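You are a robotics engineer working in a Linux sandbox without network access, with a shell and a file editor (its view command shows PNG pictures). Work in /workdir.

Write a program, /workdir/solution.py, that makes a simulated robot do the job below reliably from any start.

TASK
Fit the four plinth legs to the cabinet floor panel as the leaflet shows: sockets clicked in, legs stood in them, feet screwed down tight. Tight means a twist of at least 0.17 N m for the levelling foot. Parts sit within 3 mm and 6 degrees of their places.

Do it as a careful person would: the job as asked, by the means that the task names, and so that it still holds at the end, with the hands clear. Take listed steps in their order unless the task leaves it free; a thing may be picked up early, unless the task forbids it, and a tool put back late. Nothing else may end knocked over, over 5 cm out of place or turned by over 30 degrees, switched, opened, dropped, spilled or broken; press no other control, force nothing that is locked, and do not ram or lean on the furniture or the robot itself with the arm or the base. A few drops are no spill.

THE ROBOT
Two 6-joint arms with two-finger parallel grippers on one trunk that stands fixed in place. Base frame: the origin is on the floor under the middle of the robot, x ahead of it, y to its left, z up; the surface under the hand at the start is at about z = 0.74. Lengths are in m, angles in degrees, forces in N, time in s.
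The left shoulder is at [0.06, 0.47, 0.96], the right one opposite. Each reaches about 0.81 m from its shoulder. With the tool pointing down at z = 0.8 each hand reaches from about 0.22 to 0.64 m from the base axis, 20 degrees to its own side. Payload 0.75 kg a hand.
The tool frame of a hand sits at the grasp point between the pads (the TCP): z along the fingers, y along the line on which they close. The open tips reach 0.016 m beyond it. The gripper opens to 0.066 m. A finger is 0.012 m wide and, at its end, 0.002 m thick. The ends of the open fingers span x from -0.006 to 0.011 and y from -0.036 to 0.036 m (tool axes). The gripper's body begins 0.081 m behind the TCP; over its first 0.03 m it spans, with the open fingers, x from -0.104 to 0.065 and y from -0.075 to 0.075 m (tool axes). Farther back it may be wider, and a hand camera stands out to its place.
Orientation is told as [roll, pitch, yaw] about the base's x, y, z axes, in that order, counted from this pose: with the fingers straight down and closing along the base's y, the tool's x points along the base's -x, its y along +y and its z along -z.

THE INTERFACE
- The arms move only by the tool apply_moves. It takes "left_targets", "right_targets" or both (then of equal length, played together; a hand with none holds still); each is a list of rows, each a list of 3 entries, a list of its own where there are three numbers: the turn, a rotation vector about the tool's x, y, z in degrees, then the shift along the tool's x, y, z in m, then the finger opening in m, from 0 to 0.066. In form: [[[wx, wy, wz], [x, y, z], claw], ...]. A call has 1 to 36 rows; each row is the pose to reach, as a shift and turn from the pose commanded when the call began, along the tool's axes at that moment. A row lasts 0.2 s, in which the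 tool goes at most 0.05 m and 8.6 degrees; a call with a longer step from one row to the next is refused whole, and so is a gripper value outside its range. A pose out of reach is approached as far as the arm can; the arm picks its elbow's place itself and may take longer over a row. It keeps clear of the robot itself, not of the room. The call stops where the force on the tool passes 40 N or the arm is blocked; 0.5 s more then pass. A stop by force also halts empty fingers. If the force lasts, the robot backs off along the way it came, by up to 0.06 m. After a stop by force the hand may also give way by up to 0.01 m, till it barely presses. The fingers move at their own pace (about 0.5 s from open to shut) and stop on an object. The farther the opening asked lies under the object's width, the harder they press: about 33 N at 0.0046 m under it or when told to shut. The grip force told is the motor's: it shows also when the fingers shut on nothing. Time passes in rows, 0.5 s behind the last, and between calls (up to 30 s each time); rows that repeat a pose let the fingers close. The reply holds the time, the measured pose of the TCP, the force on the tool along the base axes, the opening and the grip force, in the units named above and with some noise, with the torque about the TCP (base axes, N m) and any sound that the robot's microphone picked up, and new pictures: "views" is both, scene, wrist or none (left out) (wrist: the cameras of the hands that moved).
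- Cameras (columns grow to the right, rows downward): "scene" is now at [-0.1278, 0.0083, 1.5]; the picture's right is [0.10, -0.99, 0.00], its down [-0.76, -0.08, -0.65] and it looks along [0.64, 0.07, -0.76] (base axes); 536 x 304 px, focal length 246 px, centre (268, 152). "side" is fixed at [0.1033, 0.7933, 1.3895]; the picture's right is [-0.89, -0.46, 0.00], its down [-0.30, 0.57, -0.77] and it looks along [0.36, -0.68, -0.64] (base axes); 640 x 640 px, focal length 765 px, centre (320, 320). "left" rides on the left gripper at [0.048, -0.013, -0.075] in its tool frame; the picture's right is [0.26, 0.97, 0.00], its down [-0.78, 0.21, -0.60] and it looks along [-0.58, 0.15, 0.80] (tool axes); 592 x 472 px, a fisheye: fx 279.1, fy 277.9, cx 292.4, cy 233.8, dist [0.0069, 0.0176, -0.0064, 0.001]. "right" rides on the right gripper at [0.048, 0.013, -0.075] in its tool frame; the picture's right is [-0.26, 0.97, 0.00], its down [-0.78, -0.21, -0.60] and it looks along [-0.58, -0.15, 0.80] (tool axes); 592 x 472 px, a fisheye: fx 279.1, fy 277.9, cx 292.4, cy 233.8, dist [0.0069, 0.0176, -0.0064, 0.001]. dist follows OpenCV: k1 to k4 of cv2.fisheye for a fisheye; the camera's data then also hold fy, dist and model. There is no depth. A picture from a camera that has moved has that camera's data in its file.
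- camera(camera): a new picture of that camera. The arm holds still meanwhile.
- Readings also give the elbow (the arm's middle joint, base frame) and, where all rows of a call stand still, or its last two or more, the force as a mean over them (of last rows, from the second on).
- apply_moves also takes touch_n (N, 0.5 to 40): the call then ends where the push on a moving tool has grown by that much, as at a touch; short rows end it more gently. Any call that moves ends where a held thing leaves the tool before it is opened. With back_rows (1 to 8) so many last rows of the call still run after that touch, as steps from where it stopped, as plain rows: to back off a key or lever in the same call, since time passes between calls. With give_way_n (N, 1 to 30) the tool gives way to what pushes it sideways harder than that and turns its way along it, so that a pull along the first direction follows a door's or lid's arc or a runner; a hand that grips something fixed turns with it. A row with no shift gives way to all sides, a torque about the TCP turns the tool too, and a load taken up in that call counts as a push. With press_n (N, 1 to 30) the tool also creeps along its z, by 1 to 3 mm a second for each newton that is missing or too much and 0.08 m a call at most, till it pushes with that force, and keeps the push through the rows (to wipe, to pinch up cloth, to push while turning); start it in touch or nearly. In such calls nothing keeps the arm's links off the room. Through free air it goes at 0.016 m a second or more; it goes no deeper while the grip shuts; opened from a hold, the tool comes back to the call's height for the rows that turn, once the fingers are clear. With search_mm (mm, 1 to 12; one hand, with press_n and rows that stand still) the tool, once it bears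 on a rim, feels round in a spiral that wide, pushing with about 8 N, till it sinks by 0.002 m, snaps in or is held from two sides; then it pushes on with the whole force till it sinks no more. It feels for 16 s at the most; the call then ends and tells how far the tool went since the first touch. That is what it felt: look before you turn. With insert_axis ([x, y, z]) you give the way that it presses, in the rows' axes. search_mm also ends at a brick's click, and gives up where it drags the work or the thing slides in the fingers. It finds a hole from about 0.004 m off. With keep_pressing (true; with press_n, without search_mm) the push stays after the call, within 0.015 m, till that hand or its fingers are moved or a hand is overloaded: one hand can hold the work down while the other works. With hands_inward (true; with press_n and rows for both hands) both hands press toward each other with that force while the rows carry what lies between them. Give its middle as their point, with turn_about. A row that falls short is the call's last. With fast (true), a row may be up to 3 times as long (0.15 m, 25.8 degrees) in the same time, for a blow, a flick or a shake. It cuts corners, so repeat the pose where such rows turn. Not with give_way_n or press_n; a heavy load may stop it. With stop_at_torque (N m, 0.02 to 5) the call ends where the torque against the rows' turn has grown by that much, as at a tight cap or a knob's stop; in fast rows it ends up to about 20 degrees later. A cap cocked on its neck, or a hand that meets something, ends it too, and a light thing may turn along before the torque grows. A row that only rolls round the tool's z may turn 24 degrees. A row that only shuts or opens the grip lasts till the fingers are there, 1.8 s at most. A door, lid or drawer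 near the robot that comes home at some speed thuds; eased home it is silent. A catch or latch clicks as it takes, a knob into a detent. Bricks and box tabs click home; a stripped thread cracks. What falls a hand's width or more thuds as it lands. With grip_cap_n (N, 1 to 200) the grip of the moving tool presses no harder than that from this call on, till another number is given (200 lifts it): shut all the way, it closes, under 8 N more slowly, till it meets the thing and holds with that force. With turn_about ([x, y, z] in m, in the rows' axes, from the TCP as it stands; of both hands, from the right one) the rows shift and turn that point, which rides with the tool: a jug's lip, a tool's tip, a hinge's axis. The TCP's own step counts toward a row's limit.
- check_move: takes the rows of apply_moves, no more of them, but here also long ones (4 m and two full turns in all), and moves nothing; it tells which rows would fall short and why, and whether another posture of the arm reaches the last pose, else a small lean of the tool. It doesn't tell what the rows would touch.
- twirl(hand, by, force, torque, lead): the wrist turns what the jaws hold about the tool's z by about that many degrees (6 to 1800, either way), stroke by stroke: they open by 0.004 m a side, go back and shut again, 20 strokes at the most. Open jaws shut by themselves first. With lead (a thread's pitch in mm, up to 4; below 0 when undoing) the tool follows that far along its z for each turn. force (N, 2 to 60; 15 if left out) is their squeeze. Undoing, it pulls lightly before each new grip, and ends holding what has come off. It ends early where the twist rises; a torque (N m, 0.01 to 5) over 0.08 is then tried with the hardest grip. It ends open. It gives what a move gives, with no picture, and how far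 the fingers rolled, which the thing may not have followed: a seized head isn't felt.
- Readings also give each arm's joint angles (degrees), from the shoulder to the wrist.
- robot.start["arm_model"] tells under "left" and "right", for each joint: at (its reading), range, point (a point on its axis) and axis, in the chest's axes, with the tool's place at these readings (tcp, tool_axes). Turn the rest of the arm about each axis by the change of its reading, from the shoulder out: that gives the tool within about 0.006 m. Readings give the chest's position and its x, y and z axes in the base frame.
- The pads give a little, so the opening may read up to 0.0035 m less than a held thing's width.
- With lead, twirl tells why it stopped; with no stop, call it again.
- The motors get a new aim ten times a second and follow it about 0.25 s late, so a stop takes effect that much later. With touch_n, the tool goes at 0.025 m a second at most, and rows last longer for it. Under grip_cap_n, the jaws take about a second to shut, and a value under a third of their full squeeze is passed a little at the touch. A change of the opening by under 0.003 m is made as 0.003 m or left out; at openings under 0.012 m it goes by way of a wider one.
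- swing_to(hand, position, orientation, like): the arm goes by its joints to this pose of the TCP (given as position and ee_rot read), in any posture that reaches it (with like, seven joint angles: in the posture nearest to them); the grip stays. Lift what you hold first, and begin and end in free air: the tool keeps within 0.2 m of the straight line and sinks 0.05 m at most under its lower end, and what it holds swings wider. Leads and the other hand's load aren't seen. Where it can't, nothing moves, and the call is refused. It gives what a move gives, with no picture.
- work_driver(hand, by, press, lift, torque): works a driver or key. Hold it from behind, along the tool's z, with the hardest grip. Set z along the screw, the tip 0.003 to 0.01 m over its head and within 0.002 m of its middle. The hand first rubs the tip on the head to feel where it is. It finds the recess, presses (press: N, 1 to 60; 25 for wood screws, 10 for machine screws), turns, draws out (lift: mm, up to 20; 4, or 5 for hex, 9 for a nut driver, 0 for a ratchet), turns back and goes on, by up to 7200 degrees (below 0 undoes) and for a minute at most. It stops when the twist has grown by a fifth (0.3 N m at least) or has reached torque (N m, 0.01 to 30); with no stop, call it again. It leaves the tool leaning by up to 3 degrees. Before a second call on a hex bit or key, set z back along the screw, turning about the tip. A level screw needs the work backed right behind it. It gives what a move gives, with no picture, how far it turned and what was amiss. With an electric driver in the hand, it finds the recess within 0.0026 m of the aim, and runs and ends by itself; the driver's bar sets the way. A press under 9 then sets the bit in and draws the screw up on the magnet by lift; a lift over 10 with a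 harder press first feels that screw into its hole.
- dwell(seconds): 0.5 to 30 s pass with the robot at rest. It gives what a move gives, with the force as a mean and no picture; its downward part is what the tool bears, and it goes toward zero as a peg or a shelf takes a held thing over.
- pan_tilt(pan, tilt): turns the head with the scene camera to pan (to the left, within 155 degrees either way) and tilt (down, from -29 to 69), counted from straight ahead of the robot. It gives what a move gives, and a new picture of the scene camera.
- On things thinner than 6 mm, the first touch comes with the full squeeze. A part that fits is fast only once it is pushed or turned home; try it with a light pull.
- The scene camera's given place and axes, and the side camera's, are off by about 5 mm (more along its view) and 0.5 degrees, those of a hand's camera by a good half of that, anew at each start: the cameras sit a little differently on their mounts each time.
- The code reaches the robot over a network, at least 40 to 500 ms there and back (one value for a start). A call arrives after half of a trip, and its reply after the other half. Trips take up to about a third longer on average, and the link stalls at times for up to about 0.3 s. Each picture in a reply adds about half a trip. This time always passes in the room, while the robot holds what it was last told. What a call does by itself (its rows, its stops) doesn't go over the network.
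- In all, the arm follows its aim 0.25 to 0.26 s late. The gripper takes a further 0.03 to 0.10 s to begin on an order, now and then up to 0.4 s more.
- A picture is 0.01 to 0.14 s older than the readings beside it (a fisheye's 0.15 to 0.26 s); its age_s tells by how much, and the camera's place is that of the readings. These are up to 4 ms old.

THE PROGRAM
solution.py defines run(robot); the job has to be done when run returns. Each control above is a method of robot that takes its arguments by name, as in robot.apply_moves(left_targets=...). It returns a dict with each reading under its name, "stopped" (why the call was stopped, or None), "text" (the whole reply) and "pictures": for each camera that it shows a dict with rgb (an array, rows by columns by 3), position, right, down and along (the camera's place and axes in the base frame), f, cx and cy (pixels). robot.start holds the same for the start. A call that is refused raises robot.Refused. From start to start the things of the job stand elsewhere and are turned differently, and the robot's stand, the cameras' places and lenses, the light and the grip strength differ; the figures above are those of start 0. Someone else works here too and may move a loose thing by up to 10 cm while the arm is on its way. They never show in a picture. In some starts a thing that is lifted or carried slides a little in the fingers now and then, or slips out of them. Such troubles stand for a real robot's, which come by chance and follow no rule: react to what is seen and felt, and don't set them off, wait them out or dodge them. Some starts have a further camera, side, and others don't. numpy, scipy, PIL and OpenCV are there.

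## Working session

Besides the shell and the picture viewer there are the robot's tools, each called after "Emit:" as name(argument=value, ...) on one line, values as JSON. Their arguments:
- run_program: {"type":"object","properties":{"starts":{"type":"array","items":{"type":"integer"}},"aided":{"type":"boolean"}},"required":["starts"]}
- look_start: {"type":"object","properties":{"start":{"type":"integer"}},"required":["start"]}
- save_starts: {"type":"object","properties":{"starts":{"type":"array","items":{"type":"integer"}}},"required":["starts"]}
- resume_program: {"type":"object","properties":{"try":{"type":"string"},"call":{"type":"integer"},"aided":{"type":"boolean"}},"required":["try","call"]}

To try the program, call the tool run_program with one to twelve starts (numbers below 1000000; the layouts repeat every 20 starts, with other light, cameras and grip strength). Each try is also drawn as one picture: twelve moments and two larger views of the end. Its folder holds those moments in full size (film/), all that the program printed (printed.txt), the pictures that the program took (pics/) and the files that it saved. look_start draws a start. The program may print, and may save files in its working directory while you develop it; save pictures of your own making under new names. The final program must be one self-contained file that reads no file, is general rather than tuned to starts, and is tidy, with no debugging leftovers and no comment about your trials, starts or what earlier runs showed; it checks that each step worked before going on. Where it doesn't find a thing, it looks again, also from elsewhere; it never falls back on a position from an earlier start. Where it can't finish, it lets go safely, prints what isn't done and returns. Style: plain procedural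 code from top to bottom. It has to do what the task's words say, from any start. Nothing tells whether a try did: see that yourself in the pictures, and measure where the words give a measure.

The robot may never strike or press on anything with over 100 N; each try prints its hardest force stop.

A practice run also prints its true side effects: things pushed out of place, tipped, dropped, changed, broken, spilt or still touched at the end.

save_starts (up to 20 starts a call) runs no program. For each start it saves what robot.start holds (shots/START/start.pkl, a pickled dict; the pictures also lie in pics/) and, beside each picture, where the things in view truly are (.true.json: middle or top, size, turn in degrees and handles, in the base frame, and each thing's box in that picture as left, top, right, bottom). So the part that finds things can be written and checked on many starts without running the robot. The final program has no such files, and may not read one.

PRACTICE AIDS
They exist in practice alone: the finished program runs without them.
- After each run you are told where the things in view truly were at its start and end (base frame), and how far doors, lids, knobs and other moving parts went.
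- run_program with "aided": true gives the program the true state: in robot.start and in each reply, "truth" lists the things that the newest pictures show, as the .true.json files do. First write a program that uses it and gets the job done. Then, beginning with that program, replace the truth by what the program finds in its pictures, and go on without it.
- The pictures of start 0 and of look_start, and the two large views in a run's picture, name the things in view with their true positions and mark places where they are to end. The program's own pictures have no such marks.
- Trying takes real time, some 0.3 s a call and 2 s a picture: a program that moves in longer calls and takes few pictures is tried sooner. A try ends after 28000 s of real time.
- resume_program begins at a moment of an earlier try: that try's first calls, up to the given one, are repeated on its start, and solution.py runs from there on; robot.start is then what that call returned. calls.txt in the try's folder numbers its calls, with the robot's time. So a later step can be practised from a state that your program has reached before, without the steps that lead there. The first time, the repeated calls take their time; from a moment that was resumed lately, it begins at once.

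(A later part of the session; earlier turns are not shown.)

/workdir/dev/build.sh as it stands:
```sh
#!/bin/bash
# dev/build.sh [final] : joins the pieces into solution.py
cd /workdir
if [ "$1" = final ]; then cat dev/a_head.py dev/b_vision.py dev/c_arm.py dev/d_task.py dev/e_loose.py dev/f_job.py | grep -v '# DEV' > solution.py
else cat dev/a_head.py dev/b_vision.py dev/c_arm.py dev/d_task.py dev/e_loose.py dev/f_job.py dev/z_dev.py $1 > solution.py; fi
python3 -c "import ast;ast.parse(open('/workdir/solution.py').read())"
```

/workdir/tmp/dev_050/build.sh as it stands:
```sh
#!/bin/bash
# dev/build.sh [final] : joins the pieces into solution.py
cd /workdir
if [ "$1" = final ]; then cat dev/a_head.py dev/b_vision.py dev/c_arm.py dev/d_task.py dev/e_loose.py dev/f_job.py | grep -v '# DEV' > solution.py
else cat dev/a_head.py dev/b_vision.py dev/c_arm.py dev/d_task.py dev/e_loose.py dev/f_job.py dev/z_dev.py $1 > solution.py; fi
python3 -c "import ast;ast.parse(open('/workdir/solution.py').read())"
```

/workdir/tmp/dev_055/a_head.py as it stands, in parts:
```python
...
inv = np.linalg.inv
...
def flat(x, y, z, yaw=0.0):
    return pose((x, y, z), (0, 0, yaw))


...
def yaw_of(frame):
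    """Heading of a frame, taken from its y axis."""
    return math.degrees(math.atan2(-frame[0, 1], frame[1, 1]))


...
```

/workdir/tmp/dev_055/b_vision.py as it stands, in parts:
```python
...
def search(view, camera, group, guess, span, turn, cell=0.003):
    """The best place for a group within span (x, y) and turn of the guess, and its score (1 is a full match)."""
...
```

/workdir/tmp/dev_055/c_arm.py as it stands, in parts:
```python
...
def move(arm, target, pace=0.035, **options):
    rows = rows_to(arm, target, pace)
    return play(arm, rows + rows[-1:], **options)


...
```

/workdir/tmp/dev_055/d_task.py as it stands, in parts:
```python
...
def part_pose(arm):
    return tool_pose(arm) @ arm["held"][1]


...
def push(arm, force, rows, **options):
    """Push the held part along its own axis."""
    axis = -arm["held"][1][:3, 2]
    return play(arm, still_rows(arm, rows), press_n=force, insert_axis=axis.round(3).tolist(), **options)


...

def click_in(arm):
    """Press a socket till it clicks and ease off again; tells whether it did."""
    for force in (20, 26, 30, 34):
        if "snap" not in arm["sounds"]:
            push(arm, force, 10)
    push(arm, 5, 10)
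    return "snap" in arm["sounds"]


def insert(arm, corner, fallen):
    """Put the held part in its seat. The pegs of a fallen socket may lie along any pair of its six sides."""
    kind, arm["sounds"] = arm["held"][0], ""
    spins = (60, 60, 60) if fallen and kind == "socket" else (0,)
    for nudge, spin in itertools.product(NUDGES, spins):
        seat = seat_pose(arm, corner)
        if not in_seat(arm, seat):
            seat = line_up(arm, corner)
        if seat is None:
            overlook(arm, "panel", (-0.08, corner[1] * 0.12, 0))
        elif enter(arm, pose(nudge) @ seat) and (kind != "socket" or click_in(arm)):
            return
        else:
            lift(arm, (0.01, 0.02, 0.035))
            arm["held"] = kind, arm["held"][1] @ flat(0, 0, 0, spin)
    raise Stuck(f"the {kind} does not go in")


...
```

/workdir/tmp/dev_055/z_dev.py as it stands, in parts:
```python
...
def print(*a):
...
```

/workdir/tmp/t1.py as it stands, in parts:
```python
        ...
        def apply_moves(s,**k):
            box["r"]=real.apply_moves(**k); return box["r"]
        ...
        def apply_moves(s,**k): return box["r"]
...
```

```bash
cd /workdir && tail -45 runs/055_start210/trace.txt | cut -c1-260; python3 dev/ev.py 055 | grep -v "moved panel" | cut -c1-230
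```

```text
  42 - push 18.00 -500 <475.4 68.7 yaw -1.9> off home <0.0 0.0 0.0 yaw -0.0> 0.00
  45 L  find panel <474.6 68.1 yaw -1.8> 319 1.00 1 trim [-0.1 0.1 -0.1] 
  59 L  find panel <495.7 58.6 yaw -9.9> 298 1.00 1 trim [-0.1 0.2 -0.3] 
  61 - push 2.00 -500 <495.7 58.6 yaw -9.9> off home <20.6 -9.5 0.0 yaw -8.0> 0.00
  64 L  search rack <560.0 416.0 yaw 11.2>
  64 L  find rack <561.9 417.1 yaw 10.5> 471 0.97 1 trim [-0.1 0.0 1.8] 
  67 L  find rack <562.4 416.3 yaw 10.3> 444 0.99 1 trim [-0.1 -0.1 1.0] 
  67 L  part socket <2.4 0.9 0.0 yaw -0.3> 64 0.98 
  69 L  part socket <0.2 -0.3 0.0 yaw 0.2> 63 0.94 
  69 L take socket -1 [0.0 -0.0 0.0]
  72 L  grasped [-0.5 -0.9 0.2] [-0.0 -0.1 0.1] 35.80
  80 L  held socket [0.6 0.2 -0.5] [0.1 -0.3 0.0] 42 1.00 1 35.80 
  80 L  find panel <496.1 60.3 yaw -10.1> 144 1.00 1 trim [0.1 -0.0 0.1] 
  85 L  held socket [0.0 -0.0 -0.0] [-0.1 -0.0 -0.0] 42 1.00 1 35.80 
  85 L  find panel <495.9 58.8 yaw -10.0> 141 1.00 1 trim [0.0 0.0 0.0] 
  92 L   at <-0.1 -0.1 9.8 yaw 0.1 lean 0.1>
  93 L    move 8 [0.0 0.0 0.0] [7, [-0.007, -0.001, 1.0]] -> [443.8 225.1 781.7] [0.1 0.3 -10.0] F [-4.3 2.0 12.1] g 35.80 
  93 L   gap -10.52 <0.6 -0.2 0.5 yaw 0.0 lean 0.1>
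  94 L    move 10 [0.0 0.0 0.0] [20, [-0.007, -0.001, 1.0]] -> [444.1 225.1 781.4] [0.1 0.2 -10.1] F [-6.4 5.4 19.0] g 35.80 
  95 L    move 10 [0.0 0.0 0.0] [26, [-0.007, -0.001, 1.0]] -> [444.2 225.5 780.2] [0.1 0.3 -10.1] F [-9.5 8.6 25.7] g 35.80 heard: snap
  96 L    move 10 [0.0 0.0 0.0] [5, [-0.007, -0.001, 1.0]] -> [444.0 225.5 780.4] [0.0 0.4 -10.0] F [-4.7 3.6 11.4] g 35.80 
 101 L  find panel <495.7 59.5 yaw -10.1> 245 1.00 1 trim [0.1 0.1 0.4] 
 101 L  seated socket <0.4 -0.0 -1.2 yaw -0.1 lean 0.6> 62 0.97 
 108 R  search rack <417.0 -312.0 yaw 3.7>
 108 R  find rack <416.7 -311.4 yaw 3.3> 472 0.99 1 trim [0.2 0.1 0.9] 
 111 R  find rack <417.4 -311.3 yaw 3.4> 438 0.98 1 trim [0.1 -0.0 0.4] 
 111 R  part socket <2.2 0.1 0.0 yaw -0.3> 64 0.98 
 113 R  part socket <0.6 -0.8 0.0 yaw 0.1> 61 0.95 
 113 R take socket 1 [0.0 -0.0 0.0]
 119 R  grasped [1.3 1.2 0.9] [-0.2 -0.4 -0.3] 36.00
 127 R  held socket [0.4 -0.1 -1.0] [0.2 -0.1 -0.1] 41 1.00 1 36.00 
 127 R  find panel <488.1 48.5 yaw -10.4> 144 1.00 1 trim [0.0 -0.0 0.1] 
 130 R  held socket [0.0 0.0 -0.0] [-0.0 0.0 -0.0] 41 1.00 1 36.00 
 130 R  find panel <486.9 48.8 yaw -10.3> 141 1.00 1 trim [0.0 0.2 0.2] 
 137 R   at <-0.7 2.3 10.6 yaw 0.3 lean 0.3>
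 138 R    move 8 [0.0 0.0 0.0] [7, [-0.007, 0.001, 1.0]] -> [377.8 -86.4 790.8] [0.3 0.3 -10.5] F [-2.2 0.4 8.3] g 36.00 
 138 R   gap -0.27 <-0.4 2.5 10.7 yaw 0.3 lean 0.4>
 139 R    move 10 [0.0 0.0 0.0] [10, [-0.007, 0.001, 1.0], 4] -> [378.0 -90.0 781.5] [2.7 -0.8 -10.8] F [0.0 -1.0 4.8] g 36.00 the right tool went since the first touch: [0.0002, -0.0036, -0.0094] | stopped in row 10 (right hand): it sank and bears again, or i
 139 R   gap -9.52 <0.8 -0.1 1.5 yaw 0.0 lean 3.0>
 140 R    move 10 [0.0 0.0 0.0] [20, [-0.007, 0.001, 1.0]] -> [378.3 -89.4 780.8] [2.8 -0.9 -10.8] F [-8.3 -8.5 19.0] g 36.00 
 141 R    move 10 [0.0 0.0 0.0] [26, [-0.007, 0.001, 1.0]] -> [378.5 -89.4 780.8] [2.8 -0.9 -10.8] F [-9.6 -11.8 26.0] g 36.00 
 142 R    move 10 [0.0 0.0 0.0] [30, [-0.007, 0.001, 1.0]] -> [378.6 -89.4 780.6] [2.8 -0.9 -10.8] F [-12.6 -14.4 30.5] g 36.00 
Stopped: 34 is not a number from 1 to 30. Not done: near right socket, far left socket, far right socket, far left leg, far right leg, near left leg, near right leg, far left foot, far right foot, near left foot, near right foot.
 142 - STOPPED
 149 R    move 3 [-0.5 3.3 48.7] [15] -> [334.2 -277.1 793.1] [-0.5 0.3 3.1] F [0.2 -0.7 0.8] g 36.00 
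== 055_start200 ['Done: four sockets are clicked in, four legs stand in them and four feet are tight.']
 282 L  held leg [-1.3 0.2 -0.1] [3.3 -0.5 7.6] 106 0.98 1 32.60 
 338 R    move 10 [0.0 0.0 0.0] [10, [0.341, 0.005, 0.94], 4] -> [455.2 -107.0 866.7] [0.9 -21.1 2.2] F [-1.0 -0.9 9.6] g 32.20 the right tool went since the first touch: [-0.0022, -0.0012, -0.0007]
 346 R  held leg [0.3 -0.2 -1.2] [1.8 -3.2 6.3] 99 0.95 1 32.20 
 400 L    move 10 [0.0 0.0 0.0] [10, [0.344, -0.001, 0.939], 4] -> [379.1 225.4 849.1] [-1.0 -22.1 3.6] F [4.0 -4.0 7.0] g 32.60 the left tool went since the first touch: [0.0008, 0.0029, -0.0005]
== 055_start203 ['Done: four sockets are clicked in, four legs stand in them and four feet are tight.']
 123 R    move 2 [2.9 -2.9 4.6]  -> [423.2 -112.0 831.1] [0.5 -0.3 -12.9] F [-0.5 -0.6 0.8] g 0.00 stopped in row 1 (right hand): the held thing left the tool
 181 R    move 10 [0.0 0.0 0.0] [10, [-0.001, 0.001, 1.0], 4] -> [384.2 -115.3 792.0] [0.9 -0.2 -12.9] F [2.6 3.6 8.9] g 35.80 the right tool went since the first touch: [0.0037, -0.0098, 0.0]
 202 R    move 10 [0.0 0.0 0.0] [10, [0.007, -0.002, 1.0], 4] -> [389.4 -108.9 791.3] [1.5 -0.2 -72.9] F [3.0 3.8 6.9] g 35.80 the right tool went since the first touch: [0.0078, -0.0054, -0.0002]
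 386 L  held leg [1.0 0.2 12.9] [-0.3 4.0 -3.6] 78 0.68 30 32.60 
 391 L  held leg [3.8 -0.0 8.1] [0.3 -1.2 0.8] 98 0.85 3 32.60 
 845 R  held foot [-0.3 -0.0 3.5] [0.5 0.1 -0.1] 52 1.00 1 49.70 
== 055_start204 ['Done: four sockets are clicked in, four legs stand in them and four feet are tight.']
  83 L  held socket [0.1 -0.0 3.3] [-0.1 0.6 -0.1] 42 1.00 1 35.80 
 422 R  held leg [-0.4 -0.0 -1.3] [2.8 -1.3 7.2] 105 0.92 1 32.60 
== 055_start205 ['Done: four sockets are clicked in, four legs stand in them and four feet are tight.']
 356 R    move 10 [0.0 0.0 0.0] [10, [0.331, 0.001, 0.944], 4] -> [466.2 -94.8 871.2] [0.0 -20.4 -7.3] F [-2.9 -1.3 6.1] g 32.40 the right tool went since the first touch: [0.0013, -0.0007, -0.0002]
 497 L  held foot [-0.4 0.0 4.1] [0.2 -0.3 -3.8] 51 0.98 1 49.20 
== 055_start206 ['Done: four sockets are clicked in, four legs stand in them and four feet are tight.']
 333 R    move 10 [0.0 0.0 0.0] [10, [0.328, 0.013, 0.945], 4] -> [481.0 -99.4 866.9] [-1.1 -19.7 -9.8] F [-0.8 1.7 6.2] g 32.70 the right tool went since the first touch: [0.0071, -0.0017, -0.0029]
 341 R  held leg [-1.2 0.3 -1.1] [0.9 6.3 -1.7] 105 0.96 1 32.70 
== 055_start207 ['Done: four sockets are clicked in, four legs stand in them and four feet are tight.']
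 317 L  held leg [-1.3 0.6 -0.1] [-3.2 -0.2 -9.2] 106 0.98 1 32.40 
== 055_start208 ['Done: four sockets are clicked in, four legs stand in them and four feet are tight.']
 280 L  held leg [0.5 -0.3 -1.2] [5.0 -4.1 11.4] 99 0.94 1 32.20 
 300 L  held leg [-0.6 -0.0 -0.4] [-1.6 3.4 -1.9] 105 0.97 1 32.20 
 343 R  held leg [-1.1 -0.1 0.5] [2.6 -1.1 6.4] 112 0.97 1 32.80 
 384 L  held leg [-1.4 -0.3 0.7] [2.7 -1.3 8.2] 103 0.97 1 32.80 
 438 R    move 10 [0.0 0.0 0.0] [10, [0.314, 0.017, 0.949], 4] -> [302.7 -79.2 849.4] [0.5 -19.6 7.7] F [2.2 -3.4 11.3] g 32.50 the right tool went since the first touch: [-0.0033, -0.0003, -0.0008]
== 055_start209 ['Done: four sockets are clicked in, four legs stand in them and four feet are tight.']
  98 L    move 10 [0.0 0.0 0.0] [10, [0.002, 0.005, 1.0], 4] -> [404.4 192.3 792.5] [-0.6 -0.4 9.4] F [-0.8 1.7 8.6] g 35.70 the left tool went since the first touch: [0.0099, -0.0004, -0.0001]
== 055_start210 ['Stopped: 34 is not a number from 1 to 30. Not done: near right socket, far left socket, far right socket, far left leg, far right leg, near left leg, near right leg, far left foot, far right foot, near left foot,
== 055_start211 ['Done: four sockets are clicked in, four legs stand in them and four feet are tight.']
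 302 L  held leg [1.6 0.4 -1.4] [-3.9 0.1 -12.1] 112 0.95 1 32.40 
 313 L    move 10 [0.0 0.0 0.0] [10, [0.345, -0.008, 0.938], 4] -> [541.5 190.9 849.0] [-4.4 -21.4 -25.0] F [0.9 1.1 7.3] g 32.40 the left tool went since the first touch: [-0.0002, 0.0, -0.0006]
 349 R  held leg [-0.8 -0.3 -0.3] [-3.1 -0.7 -7.8] 111 0.95 1 32.40 
 391 L  held leg [-0.7 0.0 -0.8] [-4.5 -0.3 -11.3] 113 0.97 1 32.30 
== 055_start212 ['Done: four sockets are clicked in, four legs stand in them and four feet are tight.']
== 055_start217 ['Done: four sockets are clicked in, four legs stand in them and four feet are tight.']
 346 R  held leg [0.9 -0.2 -0.7] [-2.6 -1.2 -8.8] 90 0.85 1 32.40 
 438 R  held leg [0.5 -0.2 -0.8] [-3.3 -1.7 -10.2] 101 0.94 1 32.20 
```

View /workdir/runs/055_start210/film.png

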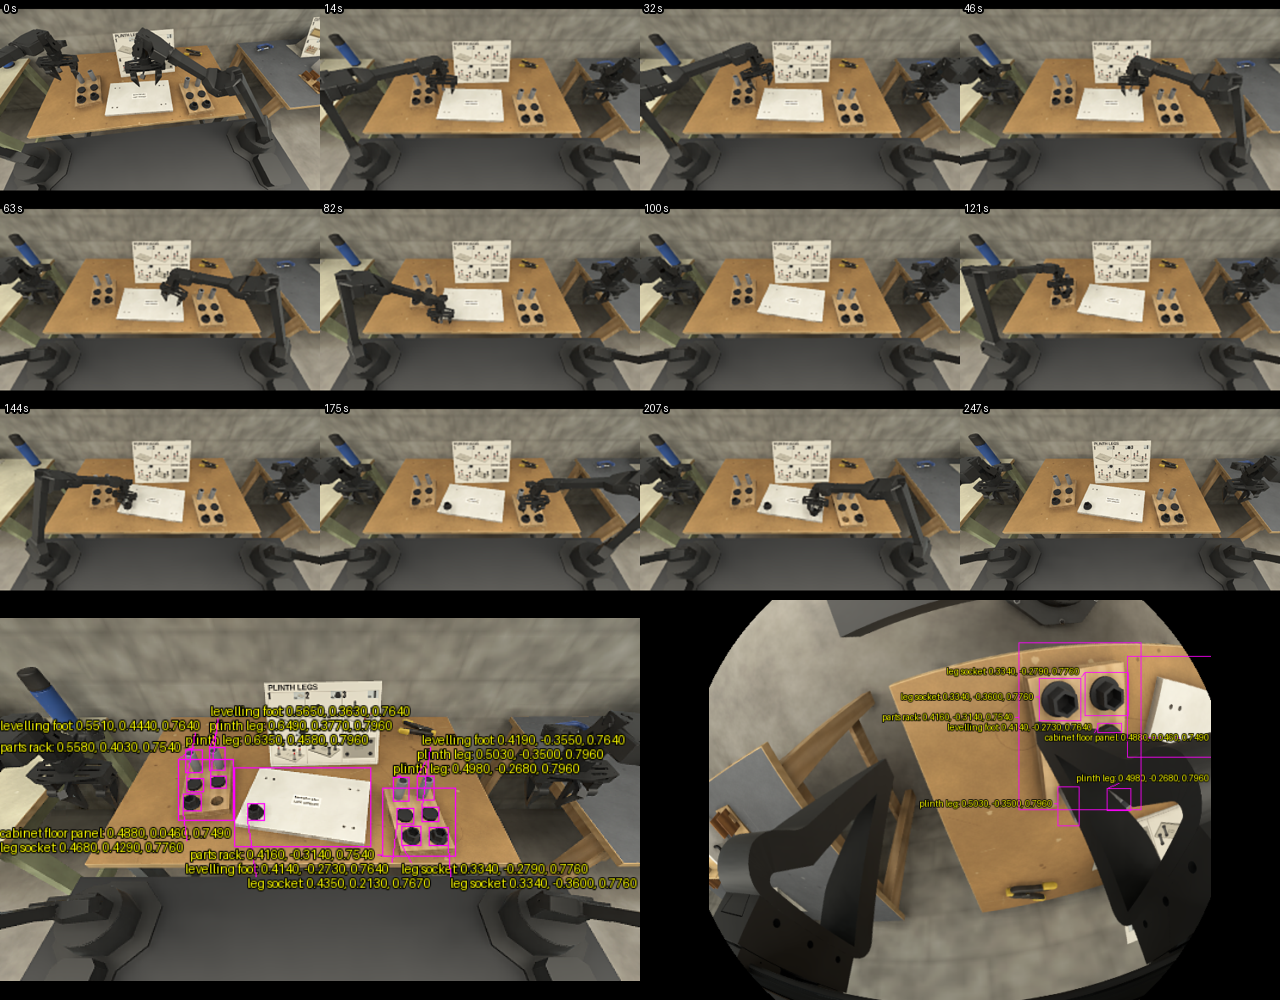

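```bash
cd /workdir && cat > tmp/click.py <<'EOF'
import glob,re,collections
rows=[]
for d in sorted(glob.glob('runs/0[345]*_start*')):
    try: T=open(d+'/trace.txt').read().split('\n')
    except: continue
    gap=None;search=False;forces=[]
    for l in T:
        m=re.search(r'gap (-?[\d.]+) <(.*?) yaw (\S+) lean ([\d.]+)>',l)
        if m: gap=(float(m[1]),m[2],float(m[4])); forces=[]
        if '   at <' in l: search=False
        if 'went since' in l: search=True
        m=re.search(r'move \d+ \[0.0 0.0 0.0\] \[(\d+), \[.*?\]\] ->.*F \[(.*?)\] g ([\d.]+)',l)
        if m and 35<float(m[3])<37.5:
            f=int(m[1])
            if 'snap' in l: rows.append((d,f,search,gap,m[2]))
            elif f==30: rows.append((d,99,search,gap,m[2]))
c=collections.Counter((r[1],r[2]) for r in rows); print(sorted(c.items()))
for r in rows:
    if r[1]>=30 or (r[2] and r[3][2]>1.5): print(r)
EOF
python3 tmp/click.py | cut -c1-200 | tail -60
```

```text
[((20, False), 140), ((20, True), 96), ((26, False), 92), ((26, True), 23), ((30, False), 15), ((30, True), 5), ((99, True), 3)]
('runs/033_start24', 30, True, (-10.05, '0.7 0.2 0.9', 0.2), '-14.3 10.4 30.5')
('runs/033_start26', 30, True, (-9.66, '0.3 -0.2 1.3', 2.6), '-15.4 -13.0 29.2')
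('runs/033_start30', 99, True, (-10.72, '0.4 0.4 0.3', 1.0), '-13.4 -14.8 31.3')
('runs/033_start32', 99, True, (-11.6, '1.0 0.2 -0.6', 1.7), '-10.9 10.0 29.5')
('runs/033_start34', 30, False, (-9.89, '1.0 -0.5 1.1', 0.1), '-16.9 12.5 30.6')
('runs/033_start35', 30, True, (-10.34, '0.7 -0.1 0.7', 0.3), '-12.7 11.3 30.1')
('runs/037_start47', 30, False, (-9.36, '0.4 0.6 1.6', 0.2), '-12.5 -11.8 31.4')
('runs/037_start49', 20, True, (-9.48, '0.2 -0.6 1.5', 2.1), '-11.1 -9.4 17.8')
('runs/037_start51', 20, True, (-9.28, '1.0 -0.2 1.7', 3.4), '-9.1 -9.4 17.4')
('runs/037_start53', 20, True, (-9.7, '0.6 0.5 1.3', 2.8), '-8.8 -7.6 17.8')
('runs/037_start55', 20, True, (-9.95, '0.8 -0.1 1.1', 1.7), '-7.4 5.2 18.6')
('runs/038_start61', 30, False, (-9.69, '1.4 0.6 1.3', 0.2), '-14.3 -11.7 31.0')
('runs/038_start64', 20, True, (-9.91, '-1.1 -1.4 1.1', 2.8), '-10.1 -9.0 18.6')
('runs/038_start65', 20, True, (-10.28, '-1.5 0.4 0.7', 2.3), '-12.4 7.9 19.1')
('runs/038_start67', 30, True, (-10.09, '0.5 -0.3 0.9', 0.2), '-13.1 9.8 29.7')
('runs/038_start69', 20, True, (-9.55, '0.1 -0.6 1.5', 1.9), '-10.1 -7.4 17.6')
('runs/038_start70', 20, True, (-8.68, '-1.4 -1.6 2.3', 1.9), '-11.6 -10.9 20.0')
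('runs/038_start71', 30, False, (-9.78, '0.7 0.6 1.2', 0.2), '-14.3 -14.7 30.0')
('runs/044_start1004', 20, True, (-9.72, '0.7 0.3 1.3', 2.1), '-7.2 -6.3 19.1')
('runs/044_start1027', 30, False, (-9.68, '0.5 0.3 1.3', 0.2), '-13.3 -11.9 31.2')
('runs/044_start1057', 30, False, (-10.76, '0.4 0.2 0.2', 0.2), '-13.7 -13.9 30.7')
('runs/046_start107', 30, False, (-9.39, '0.6 0.5 1.6', 0.4), '-13.1 -12.3 31.6')
('runs/046_start108', 20, True, (-9.83, '-1.1 -0.4 1.2', 2.8), '-12.9 7.3 20.1')
('runs/046_start110', 20, True, (-8.59, '0.1 -0.3 2.4', 2.9), '-10.9 -11.4 18.3')
('runs/049_start3', 30, False, (-9.87, '0.4 0.5 1.1', 0.2), '-13.9 -11.7 31.8')
('runs/050_start121', 30, False, (-9.72, '0.9 0.4 1.3', 0.1), '-14.0 -14.6 32.8')
('runs/050_start122', 30, False, (-9.71, '0.8 -0.4 1.3', 0.2), '-14.3 -12.9 31.8')
('runs/050_start132', 20, True, (-9.79, '-1.7 -2.2 1.2', 2.0), '-8.3 -5.7 20.7')
('runs/050_start137', 20, True, (-10.26, '-0.4 0.1 0.7', 2.0), '-11.7 7.6 18.8')
('runs/050_start137', 30, False, (-9.67, '0.9 0.4 1.3', 0.2), '-13.3 -13.1 31.4')
('runs/050_start138', 20, True, (-9.52, '-5.5 -2.6 1.5', 2.2), '1.7 -5.6 19.7')
('runs/050_start139', 20, True, (-9.48, '-2.1 -0.1 1.5', 2.0), '-11.4 5.6 20.2')
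('runs/051_start0', 20, True, (-9.24, '-0.2 -0.5 1.8', 1.9), '-8.0 -8.1 18.7')
('runs/051_start3', 30, True, (-9.81, '0.6 0.4 1.2', 0.3), '-13.6 -12.5 32.3')
('runs/052_start17', 20, True, (-9.29, '1.1 -0.0 1.7', 2.4), '-11.7 -10.1 20.2')
('runs/052_start17', 20, True, (-9.56, '-0.2 -1.1 1.4', 3.0), '-10.0 -8.9 19.0')
('runs/052_start3', 30, False, (-9.61, '0.6 0.6 1.4', 0.3), '-12.7 -12.3 32.3')
('runs/052_start9', 20, True, (-10.36, '1.0 0.5 0.6', 2.1), '-6.8 5.5 18.7')
('runs/052_start9', 30, False, (-10.18, '1.3 0.1 0.8', 0.1), '-13.4 -13.4 29.8')
('runs/053_start3', 30, False, (-9.4, '0.6 0.6 1.6', 0.2), '-13.8 -14.6 33.3')
('runs/054_start9', 30, False, (-10.13, '0.9 0.1 0.9', 0.1), '-14.1 11.3 30.6')
('runs/055_start200', 20, True, (-9.49, '0.0 -0.2 1.5', 2.2), '-11.8 -8.9 19.6')
('runs/055_start205', 20, True, (-9.75, '1.8 -0.7 1.2', 1.9), '-12.4 7.4 20.5')
('runs/055_start210', 99, True, (-9.52, '0.8 -0.1 1.5', 3.0), '-12.6 -14.4 30.5')
('runs/055_start212', 20, True, (-9.33, '0.2 -0.3 1.7', 2.5), '-9.0 -6.3 18.6')
```

```bash
cd /workdir && for r in 033_start30 033_start32; do echo == $r; grep -n -B6 -A22 -E "\[30, \[" runs/$r/trace.txt | cut -c1-210 | head -60; done
```

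```text
== 033_start30
60- 114 R    move 8 [0.0 0.0 0.0] [7, [0.002, -0.001, 1.0]] -> [379.9 -92.8 791.6] [0.4 -0.1 -1.9] F [-2.9 -0.9 9.4] g 35.80 
61- 114 R   gap -0.96 <1.3 1.3 10.0 yaw -0.1 lean 0.3>
62- 115 R    move 10 [0.0 0.0 0.0] [10, [0.002, -0.001, 1.0], 4] -> [378.8 -93.9 781.8] [1.0 -0.5 -1.9] F [-0.7 0.6 0.3] g 35.80 the right tool went since the first touch: [-0.0008, -0.001, -0.0098] | heard: sn
63- 115 R   gap -10.72 <0.4 0.4 0.3 yaw -0.1 lean 1.0>
64- 116 R    move 10 [0.0 0.0 0.0] [20, [0.002, -0.001, 1.0]] -> [379.1 -93.7 781.7] [1.1 -0.6 -1.9] F [-7.5 -10.2 20.8] g 35.80 
65- 117 R    move 10 [0.0 0.0 0.0] [26, [0.002, -0.001, 1.0]] -> [379.2 -93.6 781.6] [1.1 -0.6 -1.9] F [-10.2 -11.9 28.1] g 36.00 
66: 118 R    move 10 [0.0 0.0 0.0] [30, [0.002, -0.001, 1.0]] -> [379.2 -93.6 781.6] [1.1 -0.7 -1.9] F [-13.4 -14.8 31.3] g 36.00 
67- 119 R    move 10 [0.0 0.0 0.0] [5, [0.002, -0.001, 1.0]] -> [379.1 -93.7 781.6] [1.1 -0.6 -1.9] F [-4.4 -5.4 11.0] g 35.80 
68- 124 R  find panel <467.1 58.3 yaw -2.2> 244 0.99 1 trim [0.0 0.0 0.0] 
69- 124 R  seated socket <0.4 -0.0 -0.9 yaw -0.2 lean 0.4> 60 0.95 
70- 124 -    truth leg socket [0.379, -0.096, 0.767] -92.00 0 [0.747, 0.786]
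71-Not done: the socket is not home 124 1
== 033_start32
39-  75 L    move 8 [0.0 0.0 0.0] [7, [0.0, -0.002, 1.0]] -> [373.4 153.8 792.2] [-0.3 -0.7 4.1] F [-1.4 0.9 6.1] g 35.80 
40-  75 L   gap -0.48 <2.6 -2.7 10.5 yaw -0.3 lean 0.8>
41-  76 L    move 10 [0.0 0.0 0.0] [10, [0.0, -0.002, 1.0], 4] -> [371.3 156.8 781.0] [-1.1 -1.2 4.2] F [2.2 -0.2 4.7] g 35.80 the left tool went since the first touch: [-0.0022, 0.0028, -0.011] | heard: snap |
42-  76 L   gap -11.60 <1.0 0.2 -0.6 yaw -0.2 lean 1.7>
43-  77 L    move 10 [0.0 0.0 0.0] [20, [0.0, -0.002, 1.0]] -> [371.6 156.7 780.9] [-1.3 -1.4 4.1] F [-5.6 6.5 20.7] g 35.80 
44-  78 L    move 10 [0.0 0.0 0.0] [26, [0.0, -0.002, 1.0]] -> [371.7 156.7 780.8] [-1.3 -1.5 4.1] F [-9.9 8.5 24.2] g 35.80 
45:  79 L    move 10 [0.0 0.0 0.0] [30, [0.0, -0.002, 1.0]] -> [371.7 156.7 780.7] [-1.3 -1.5 4.1] F [-10.9 10.0 29.5] g 35.80 
46-  80 L    move 10 [0.0 0.0 0.0] [5, [0.0, -0.002, 1.0]] -> [371.5 156.7 780.9] [-1.3 -1.5 4.1] F [-4.5 3.6 10.6] g 35.80 
47-  85 L  find panel <463.6 8.1 yaw 4.0> 245 0.99 1 trim [0.0 0.1 0.0] 
48-  85 L  seated socket <0.4 0.0 -1.0 yaw -0.1 lean 0.4> 61 0.97 
49-  85 -    truth leg socket [0.377, 0.163, 0.767] -85.00 0 [0.747, 0.786]
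50-Not done: the socket is not home 85 0
```

```bash
cd /workdir && sed -n 136,146p runs/055_start210/calls.txt | cut -c1-200; cat > solution.py <<'EOF'
import numpy as np
def run(robot):
    def show(tag, r):
        print(tag, np.round(np.array(r["right_position"])*1e3,1), r["right_ee_rot"], r["right_force"], r["right_moment"], r.get("heard"), r["stopped"])
    show("start", robot.start)
    still=[[[0,0,0],[0,0,0],0.0]]
    rows=[[[-2.6*k/3,-0.0*k/3,0],[0,0,0],0.0] for k in (1,2,3,3)]
    r=robot.apply_moves(right_targets=[[[2.5*k/3,1.1*k/3,0],[0,0,0],0.0] for k in (1,2,3,3)], turn_about=[0,0,0.024], views="none"); show("straight", r)
    for f in (16,20,22,24,26,28,30,30):
        r=robot.apply_moves(right_targets=still*10, press_n=f, insert_axis=[-0.007,0.001,1.0], views="none"); show(f, r)
        if r.get("heard"): break
    r=robot.apply_moves(right_targets=still*10, press_n=5, insert_axis=[-0.007,0.001,1.0], views="none"); show(5, r)
EOF
```

```text
136 206.6 s apply_moves
137 207.7 s apply_moves
138 210.0 s apply_moves
139 217.5 s apply_moves
140 220.2 s apply_moves
141 222.9 s apply_moves
142 225.6 s apply_moves
143 226.9 s apply_moves
144 228.6 s apply_moves
145 229.8 s apply_moves
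146 231.9 s apply_moves
```

Emit:
resume_program(try="055_start210", call=139, aided=true)

```text
start 210: the program ran to its end; ended at 225 s after 3 calls; force stops 0; side effects: cl socket1 is still touched; picture: runs/056_start210/film.png
truly, at the start (base frame, m): cabinet floor panel middle [0.467, 0.057, 0.749], turned -92.0 degrees; plinth leg middle [0.635, 0.458, 0.796], turned -80.0 degrees; plinth leg middle [0.499, -0.267, 0.796], turned -87.0 degrees; plinth leg middle [0.649, 0.377, 0.796], turned -80.0 degrees; plinth leg middle [0.503, -0.349, 0.796], turned -87.0 degrees; leg socket middle [0.468, 0.428, 0.776], turned -80.0 degrees; levelling foot middle [0.552, 0.443, 0.764], turned -80.0 degrees; leg socket middle [0.329, -0.277, 0.776], turned -87.0 degrees; levelling foot middle [0.414, -0.272, 0.764], turned -87.0 degrees; leg socket middle [0.482, 0.348, 0.776], turned -80.0 degrees; levelling foot middle [0.566, 0.362, 0.764], turned -80.0 degrees; leg socket middle [0.334, -0.359, 0.776], turned -87.0 degrees; levelling foot middle [0.418, -0.354, 0.764], turned -87.0 degrees; parts rack middle [0.559, 0.403, 0.754], turned -80.0 degrees
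truly, at the end (base frame, m): cabinet floor panel middle [0.488, 0.046, 0.749], turned -100.0 degrees; plinth leg middle [0.635, 0.458, 0.796], turned -80.0 degrees; plinth leg middle [0.498, -0.268, 0.796], turned -87.0 degrees; plinth leg middle [0.649, 0.377, 0.796], turned -80.0 degrees; plinth leg middle [0.503, -0.35, 0.796], turned -87.0 degrees; leg socket middle [0.468, 0.429, 0.776], turned -80.0 degrees; levelling foot middle [0.551, 0.444, 0.764], turned -80.0 degrees; leg socket middle [0.379, -0.091, 0.767], turned -100.0 degrees; levelling foot middle [0.414, -0.273, 0.764], turned -87.0 degrees; leg socket middle [0.435, 0.214, 0.767], turned -100.0 degrees; levelling foot middle [0.565, 0.363, 0.764], turned -80.0 degrees; leg socket middle [0.334, -0.36, 0.776], turned -87.0 degrees; levelling foot middle [0.419, -0.355, 0.764], turned -87.0 degrees; parts rack middle [0.416, -0.314, 0.754], turned -87.0 degrees; leaflet middle [0.78, -0.015, 0.873], turned -88.0 degrees; parts rack middle [0.558, 0.403, 0.754], turned -80.0 degrees
start [378.  -92.2 780.7] [2.0, -0.6, -11.0] [-0.8, 0.4, 5.2] [-0.04, 0.03, -0.01] None stopped in row 10 (right hand): it sank and bears again, or is held from two sides; the commanded pose is now the measured one
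straight [378.5 -92.1 783. ] [-0.1, 0.3, -10.9] [-1.0, -1.8, -0.5] [0.09, -0.03, 0.04] None None
16 [378.4 -91.3 779.2] [-0.2, 0.3, -10.9] [-7.4, -7.9, 13.7] [-0.32, 0.28, -0.04] snap None
5 [378.3 -91.3 779.2] [-0.2, 0.3, -10.9] [-4.2, -4.7, 6.8] [-0.09, 0.06, -0.02] None None
```

```bash
cd /workdir && cat > solution.py <<'EOF'
import numpy as np
def run(robot):
    def show(tag, r):
        print(tag, np.round(np.array(r["right_position"])*1e3,1), r["right_ee_rot"], r["right_force"], r["right_moment"], r.get("heard"), r["stopped"])
    show("start", robot.start)
    still=[[[0,0,0],[0,0,0],0.0]]
    for f in (16,20,22,24,26,28,30,30):
        r=robot.apply_moves(right_targets=still*10, press_n=f, insert_axis=[-0.007,0.001,1.0], views="none"); show(f, r)
        if r.get("heard"): break
    r=robot.apply_moves(right_targets=still*10, press_n=5, insert_axis=[-0.007,0.001,1.0], views="none"); show(5, r)
EOF
```

```text
(no output)
```

Emit:
resume_program(try="055_start210", call=139, aided=true)

```text
start 210: the program ran to its end; ended at 242 s after 9 calls; force stops 0; side effects: cl socket1 is still touched; picture: runs/057_start210/film.png
truly, at the start (base frame, m): cabinet floor panel middle [0.467, 0.057, 0.749], turned -92.0 degrees; plinth leg middle [0.635, 0.458, 0.796], turned -80.0 degrees; plinth leg middle [0.499, -0.267, 0.796], turned -87.0 degrees; plinth leg middle [0.649, 0.377, 0.796], turned -80.0 degrees; plinth leg middle [0.503, -0.349, 0.796], turned -87.0 degrees; leg socket middle [0.468, 0.428, 0.776], turned -80.0 degrees; levelling foot middle [0.552, 0.443, 0.764], turned -80.0 degrees; leg socket middle [0.329, -0.277, 0.776], turned -87.0 degrees; levelling foot middle [0.414, -0.272, 0.764], turned -87.0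 degrees; leg socket middle [0.482, 0.348, 0.776], turned -80.0 degrees; levelling foot middle [0.566, 0.362, 0.764], turned -80.0 degrees; leg socket middle [0.334, -0.359, 0.776], turned -87.0 degrees; levelling foot middle [0.418, -0.354, 0.764], turned -87.0 degrees; parts rack middle [0.559, 0.403, 0.754], turned -80.0 degrees
truly, at the end (base frame, m): cabinet floor panel middle [0.488, 0.047, 0.749], turned -100.0 degrees; plinth leg middle [0.635, 0.458, 0.796], turned -80.0 degrees; plinth leg middle [0.498, -0.268, 0.796], turned -87.0 degrees; plinth leg middle [0.649, 0.377, 0.796], turned -80.0 degrees; plinth leg middle [0.503, -0.35, 0.796], turned -87.0 degrees; leg socket middle [0.468, 0.429, 0.776], turned -80.0 degrees; levelling foot middle [0.551, 0.444, 0.764], turned -80.0 degrees; leg socket middle [0.379, -0.091, 0.768], turned -100.0 degrees; levelling foot middle [0.414, -0.273, 0.764], turned -87.0 degrees; leg socket middle [0.435, 0.214, 0.767], turned -100.0 degrees; levelling foot middle [0.565, 0.363, 0.764], turned -80.0 degrees; leg socket middle [0.334, -0.36, 0.776], turned -87.0 degrees; levelling foot middle [0.419, -0.355, 0.764], turned -87.0 degrees; parts rack middle [0.416, -0.314, 0.754], turned -87.0 degrees; leaflet middle [0.78, -0.015, 0.873], turned -88.0 degrees; parts rack middle [0.558, 0.403, 0.754], turned -80.0 degrees
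start [378.  -92.2 780.7] [2.0, -0.6, -11.0] [-0.8, 0.4, 5.2] [-0.04, 0.03, -0.01] None stopped in row 10 (right hand): it sank and bears again, or is held from two sides; the commanded pose is now the measured one
16 [378.1 -91.9 780.3] [2.1, -0.7, -11.0] [-6.1, -7.7, 16.3] [-0.37, 0.31, -0.09] None None
20 [378.2 -91.9 780.3] [2.1, -0.7, -11.0] [-8.7, -9.5, 19.7] [-0.54, 0.48, -0.06] None None
22 [378.2 -91.9 780.3] [2.1, -0.7, -11.0] [-8.5, -10.2, 21.9] [-0.58, 0.49, -0.02] None None
24 [378.3 -91.9 780.3] [2.1, -0.7, -11.0] [-9.3, -11.8, 24.8] [-0.67, 0.6, 0.01] None None
26 [378.3 -91.9 780.2] [2.1, -0.7, -11.0] [-9.4, -11.4, 25.6] [-0.74, 0.55, 0.03] None None
28 [378.4 -91.9 780.2] [2.1, -0.7, -11.0] [-10.7, -12.2, 28.4] [-0.89, 0.6, -0.02] None None
30 [378.4 -91.8 780.2] [2.1, -0.8, -11.0] [-12.3, -14.8, 30.4] [-0.89, 0.63, -0.05] None None
30 [378.4 -91.8 780.2] [2.1, -0.8, -11.0] [-10.1, -13.8, 30.2] [-0.93, 0.67, -0.03] None None
5 [378.2 -92.1 780.6] [2.0, -0.7, -11.0] [-1.9, -3.0, 4.5] [-0.2, 0.1, 0.03] None None
```

```bash
cd /workdir && cat > solution.py <<'EOF'
import numpy as np
def run(robot):
    def show(tag, r):
        print(tag, np.round(np.array(r["right_position"])*1e3,1), r["right_ee_rot"], r["right_force"], r["right_moment"], r.get("heard"), r["stopped"])
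    show("start", robot.start)
    still=[[[0,0,0],[0,0,0],0.0]]
    def press(f,n=10):
        r=robot.apply_moves(right_targets=still*n, press_n=f, insert_axis=[-0.007,0.001,1.0], views="none"); show(f, r)
    press(20); press(30); press(5); press(30,3); press(30); press(5)
    show("dwell", robot.dwell(seconds=1))
    r=robot.apply_moves(right_targets=[[[2.3*k/3,0.9*k/3,0],[0,0,0],0.0] for k in (1,2,3,3)], turn_about=[0,0,0.024], views="none"); show("straight", r)
    press(30,3); press(30); show("dwell", robot.dwell(seconds=1)); press(5)
EOF
```

```text
(no output)
```

Emit:
resume_program(try="055_start210", call=139, aided=true)

```text
start 210: the program ran to its end; ended at 244 s after 12 calls; force stops 0; side effects: cl socket1 is still touched; picture: runs/058_start210/film.png
truly, at the start (base frame, m): cabinet floor panel middle [0.467, 0.057, 0.749], turned -92.0 degrees; plinth leg middle [0.635, 0.458, 0.796], turned -80.0 degrees; plinth leg middle [0.499, -0.267, 0.796], turned -87.0 degrees; plinth leg middle [0.649, 0.377, 0.796], turned -80.0 degrees; plinth leg middle [0.503, -0.349, 0.796], turned -87.0 degrees; leg socket middle [0.468, 0.428, 0.776], turned -80.0 degrees; levelling foot middle [0.552, 0.443, 0.764], turned -80.0 degrees; leg socket middle [0.329, -0.277, 0.776], turned -87.0 degrees; levelling foot middle [0.414, -0.272, 0.764], turned -87.0 degrees; leg socket middle [0.482, 0.348, 0.776], turned -80.0 degrees; levelling foot middle [0.566, 0.362, 0.764], turned -80.0 degrees; leg socket middle [0.334, -0.359, 0.776], turned -87.0 degrees; levelling foot middle [0.418, -0.354, 0.764], turned -87.0 degrees; parts rack middle [0.559, 0.403, 0.754], turned -80.0 degrees
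truly, at the end (base frame, m): cabinet floor panel middle [0.488, 0.047, 0.749], turned -100.0 degrees; plinth leg middle [0.635, 0.458, 0.796], turned -80.0 degrees; plinth leg middle [0.498, -0.268, 0.796], turned -87.0 degrees; plinth leg middle [0.649, 0.377, 0.796], turned -80.0 degrees; plinth leg middle [0.503, -0.35, 0.796], turned -87.0 degrees; leg socket middle [0.468, 0.429, 0.776], turned -80.0 degrees; levelling foot middle [0.551, 0.444, 0.764], turned -80.0 degrees; leg socket middle [0.379, -0.091, 0.767], turned -100.0 degrees; levelling foot middle [0.414, -0.273, 0.764], turned -87.0 degrees; leg socket middle [0.435, 0.214, 0.767], turned -100.0 degrees; levelling foot middle [0.565, 0.363, 0.764], turned -80.0 degrees; leg socket middle [0.334, -0.36, 0.776], turned -87.0 degrees; levelling foot middle [0.419, -0.355, 0.764], turned -87.0 degrees; parts rack middle [0.416, -0.314, 0.754], turned -87.0 degrees; leaflet middle [0.78, -0.015, 0.873], turned -88.0 degrees; parts rack middle [0.558, 0.403, 0.754], turned -80.0 degrees
start [378.  -92.2 780.7] [2.0, -0.6, -11.0] [-0.8, 0.4, 5.2] [-0.04, 0.03, -0.01] None stopped in row 10 (right hand): it sank and bears again, or is held from two sides; the commanded pose is now the measured one
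20 [378.1 -91.9 780.3] [2.1, -0.7, -11.0] [-7.2, -9.0, 19.5] [-0.47, 0.39, -0.1] None None
30 [378.4 -91.9 780.2] [2.1, -0.7, -11.0] [-12.3, -13.7, 29.8] [-0.91, 0.64, -0.03] None None
5 [378.  -92.2 780.7] [2.0, -0.7, -11.0] [-2.0, -2.4, 4.1] [-0.18, 0.12, -0.01] None None
30 [378.3 -91.8 780. ] [2.0, -0.7, -11.0] [-9.5, -11.3, 26.9] [-0.94, 0.69, -0.1] None None
30 [378.4 -91.8 780. ] [2.1, -0.7, -11.0] [-11.9, -13.4, 30.4] [-0.95, 0.62, -0.04] None None
5 [378.1 -92.3 780.8] [2.0, -0.7, -11.0] [-1.0, -1.7, 4.6] [-0.19, 0.09, 0.0] None None
dwell [378.1 -92.3 780.7] [2.0, -0.7, -11.0] [-1.9, -2.7, 4.5] [-0.16, 0.1, -0.02] None None
straight [378.6 -91.8 780.6] [0.3, 0.1, -11.0] [-3.1, -2.4, 2.4] [0.02, 0.02, 0.01] None None
30 [378.8 -91.1 779. ] [0.1, 0.1, -10.9] [-10.8, -12.0, 26.3] [-0.61, 0.39, 0.0] snap None
30 [378.9 -91.  779. ] [0.1, 0.1, -10.9] [-13.0, -14.1, 31.3] [-0.46, 0.35, 0.0] None None
dwell [378.9 -91.  779. ] [0.1, 0.1, -10.9] [-12.8, -16.1, 30.7] [-0.45, 0.36, 0.05] None None
5 [378.6 -91.2 779.2] [0.0, 0.1, -10.9] [-4.0, -4.2, 10.4] [-0.71, 0.3, -0.08] None None
```

```bash
cd /workdir && cat tmp/sub.py && python3 - <<'EOF'
import sys; sys.path.insert(0,'tmp')
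p='dev/d_task.py'; s=open(p).read()
old=s[s.index('def click_in(arm):'):s.index('def insert(arm')]
new='''def click_in(arm):
    """Press a socket till it clicks, which it does only while it stands upright; tells whether it did."""
    for force in (20, 26, 30, 30):
        if "snap" in arm["sounds"]:
            break
        part = part_pose(arm)
        move(arm, flat(*part[:3, 3], yaw_of(part)) @ inv(arm["held"][1]))
        push(arm, force, 10)
        push(arm, 5, 10)
    return "snap" in arm["sounds"]


'''
open(p,'w').write(s.replace(old,new))
EOF
grep -n -E "push\(|touch_n|search_mm|twirl\(|pan_tilt|dwell" dev/[a-f]_*.py | cut -c1-170; dev/build.sh; python3 dev/ev.py 055 | grep -c moved; for d in runs/05[05]_start*; do python3 - "$d" <<'EOF'
import sys,re
d=sys.argv[1]; last={}
for l in open(d+'/trace.txt'):
    m=re.match(r'\s*(\d+) ([LR])\s+(?:find|survey) (rack|panel) <([-\d.]+) ([-\d.]+) yaw ([-\d.]+)',l)
    if m and 'FAILED' not in l:
        k=m[2]+m[3]; p=(float(m[4]),float(m[5]))
        if k in last and ((p[0]-last[k][0])**2+(p[1]-last[k][1])**2)**.5>30 and m[3]=='rack': print(d,m[1],k,last[k],p)
        last[k]=p
EOF
done
```

```text
def sub(f,a,b,n=1):
    s=open(f).read(); assert s.count(a)>=1,(f,a); assert n is None or s.count(a)==n,(f,a,s.count(a)); open(f,'w').write(s.replace(a,b))
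def between(f,a,b,new):
    s=open(f).read(); i=s.index(a); j=s.index(b,i) if b else len(s); open(f,'w').write(s[:i]+new+s[j:])
dev/d_task.py:25:        picture = arm["robot"].pan_tilt(pan=pan, tilt=tilt)["pictures"]["scene"]
dev/d_task.py:68:    return arm["robot"].pan_tilt(pan=0, tilt=50)["pictures"]["scene"]
dev/d_task.py:269:def push(arm, force, rows, **options):
dev/d_task.py:294:    push(arm, 7, 8)
dev/d_task.py:297:        push(arm, 10, 10, search_mm=4)
dev/d_task.py:309:        push(arm, force, 10)
dev/d_task.py:310:        push(arm, 5, 10)
dev/d_task.py:344:        reply = arm["reading"] = arm["robot"].twirl(hand=arm["hand"], by=140, lead=3, torque=FOOT_TORQUE)
dev/f_job.py:27:        push(arm, 10, 10)
dev/f_job.py:28:        push(arm, 6, 5)
dev/f_job.py:196:            move(arm, arm["taken at"], touch_n=15)
0
```

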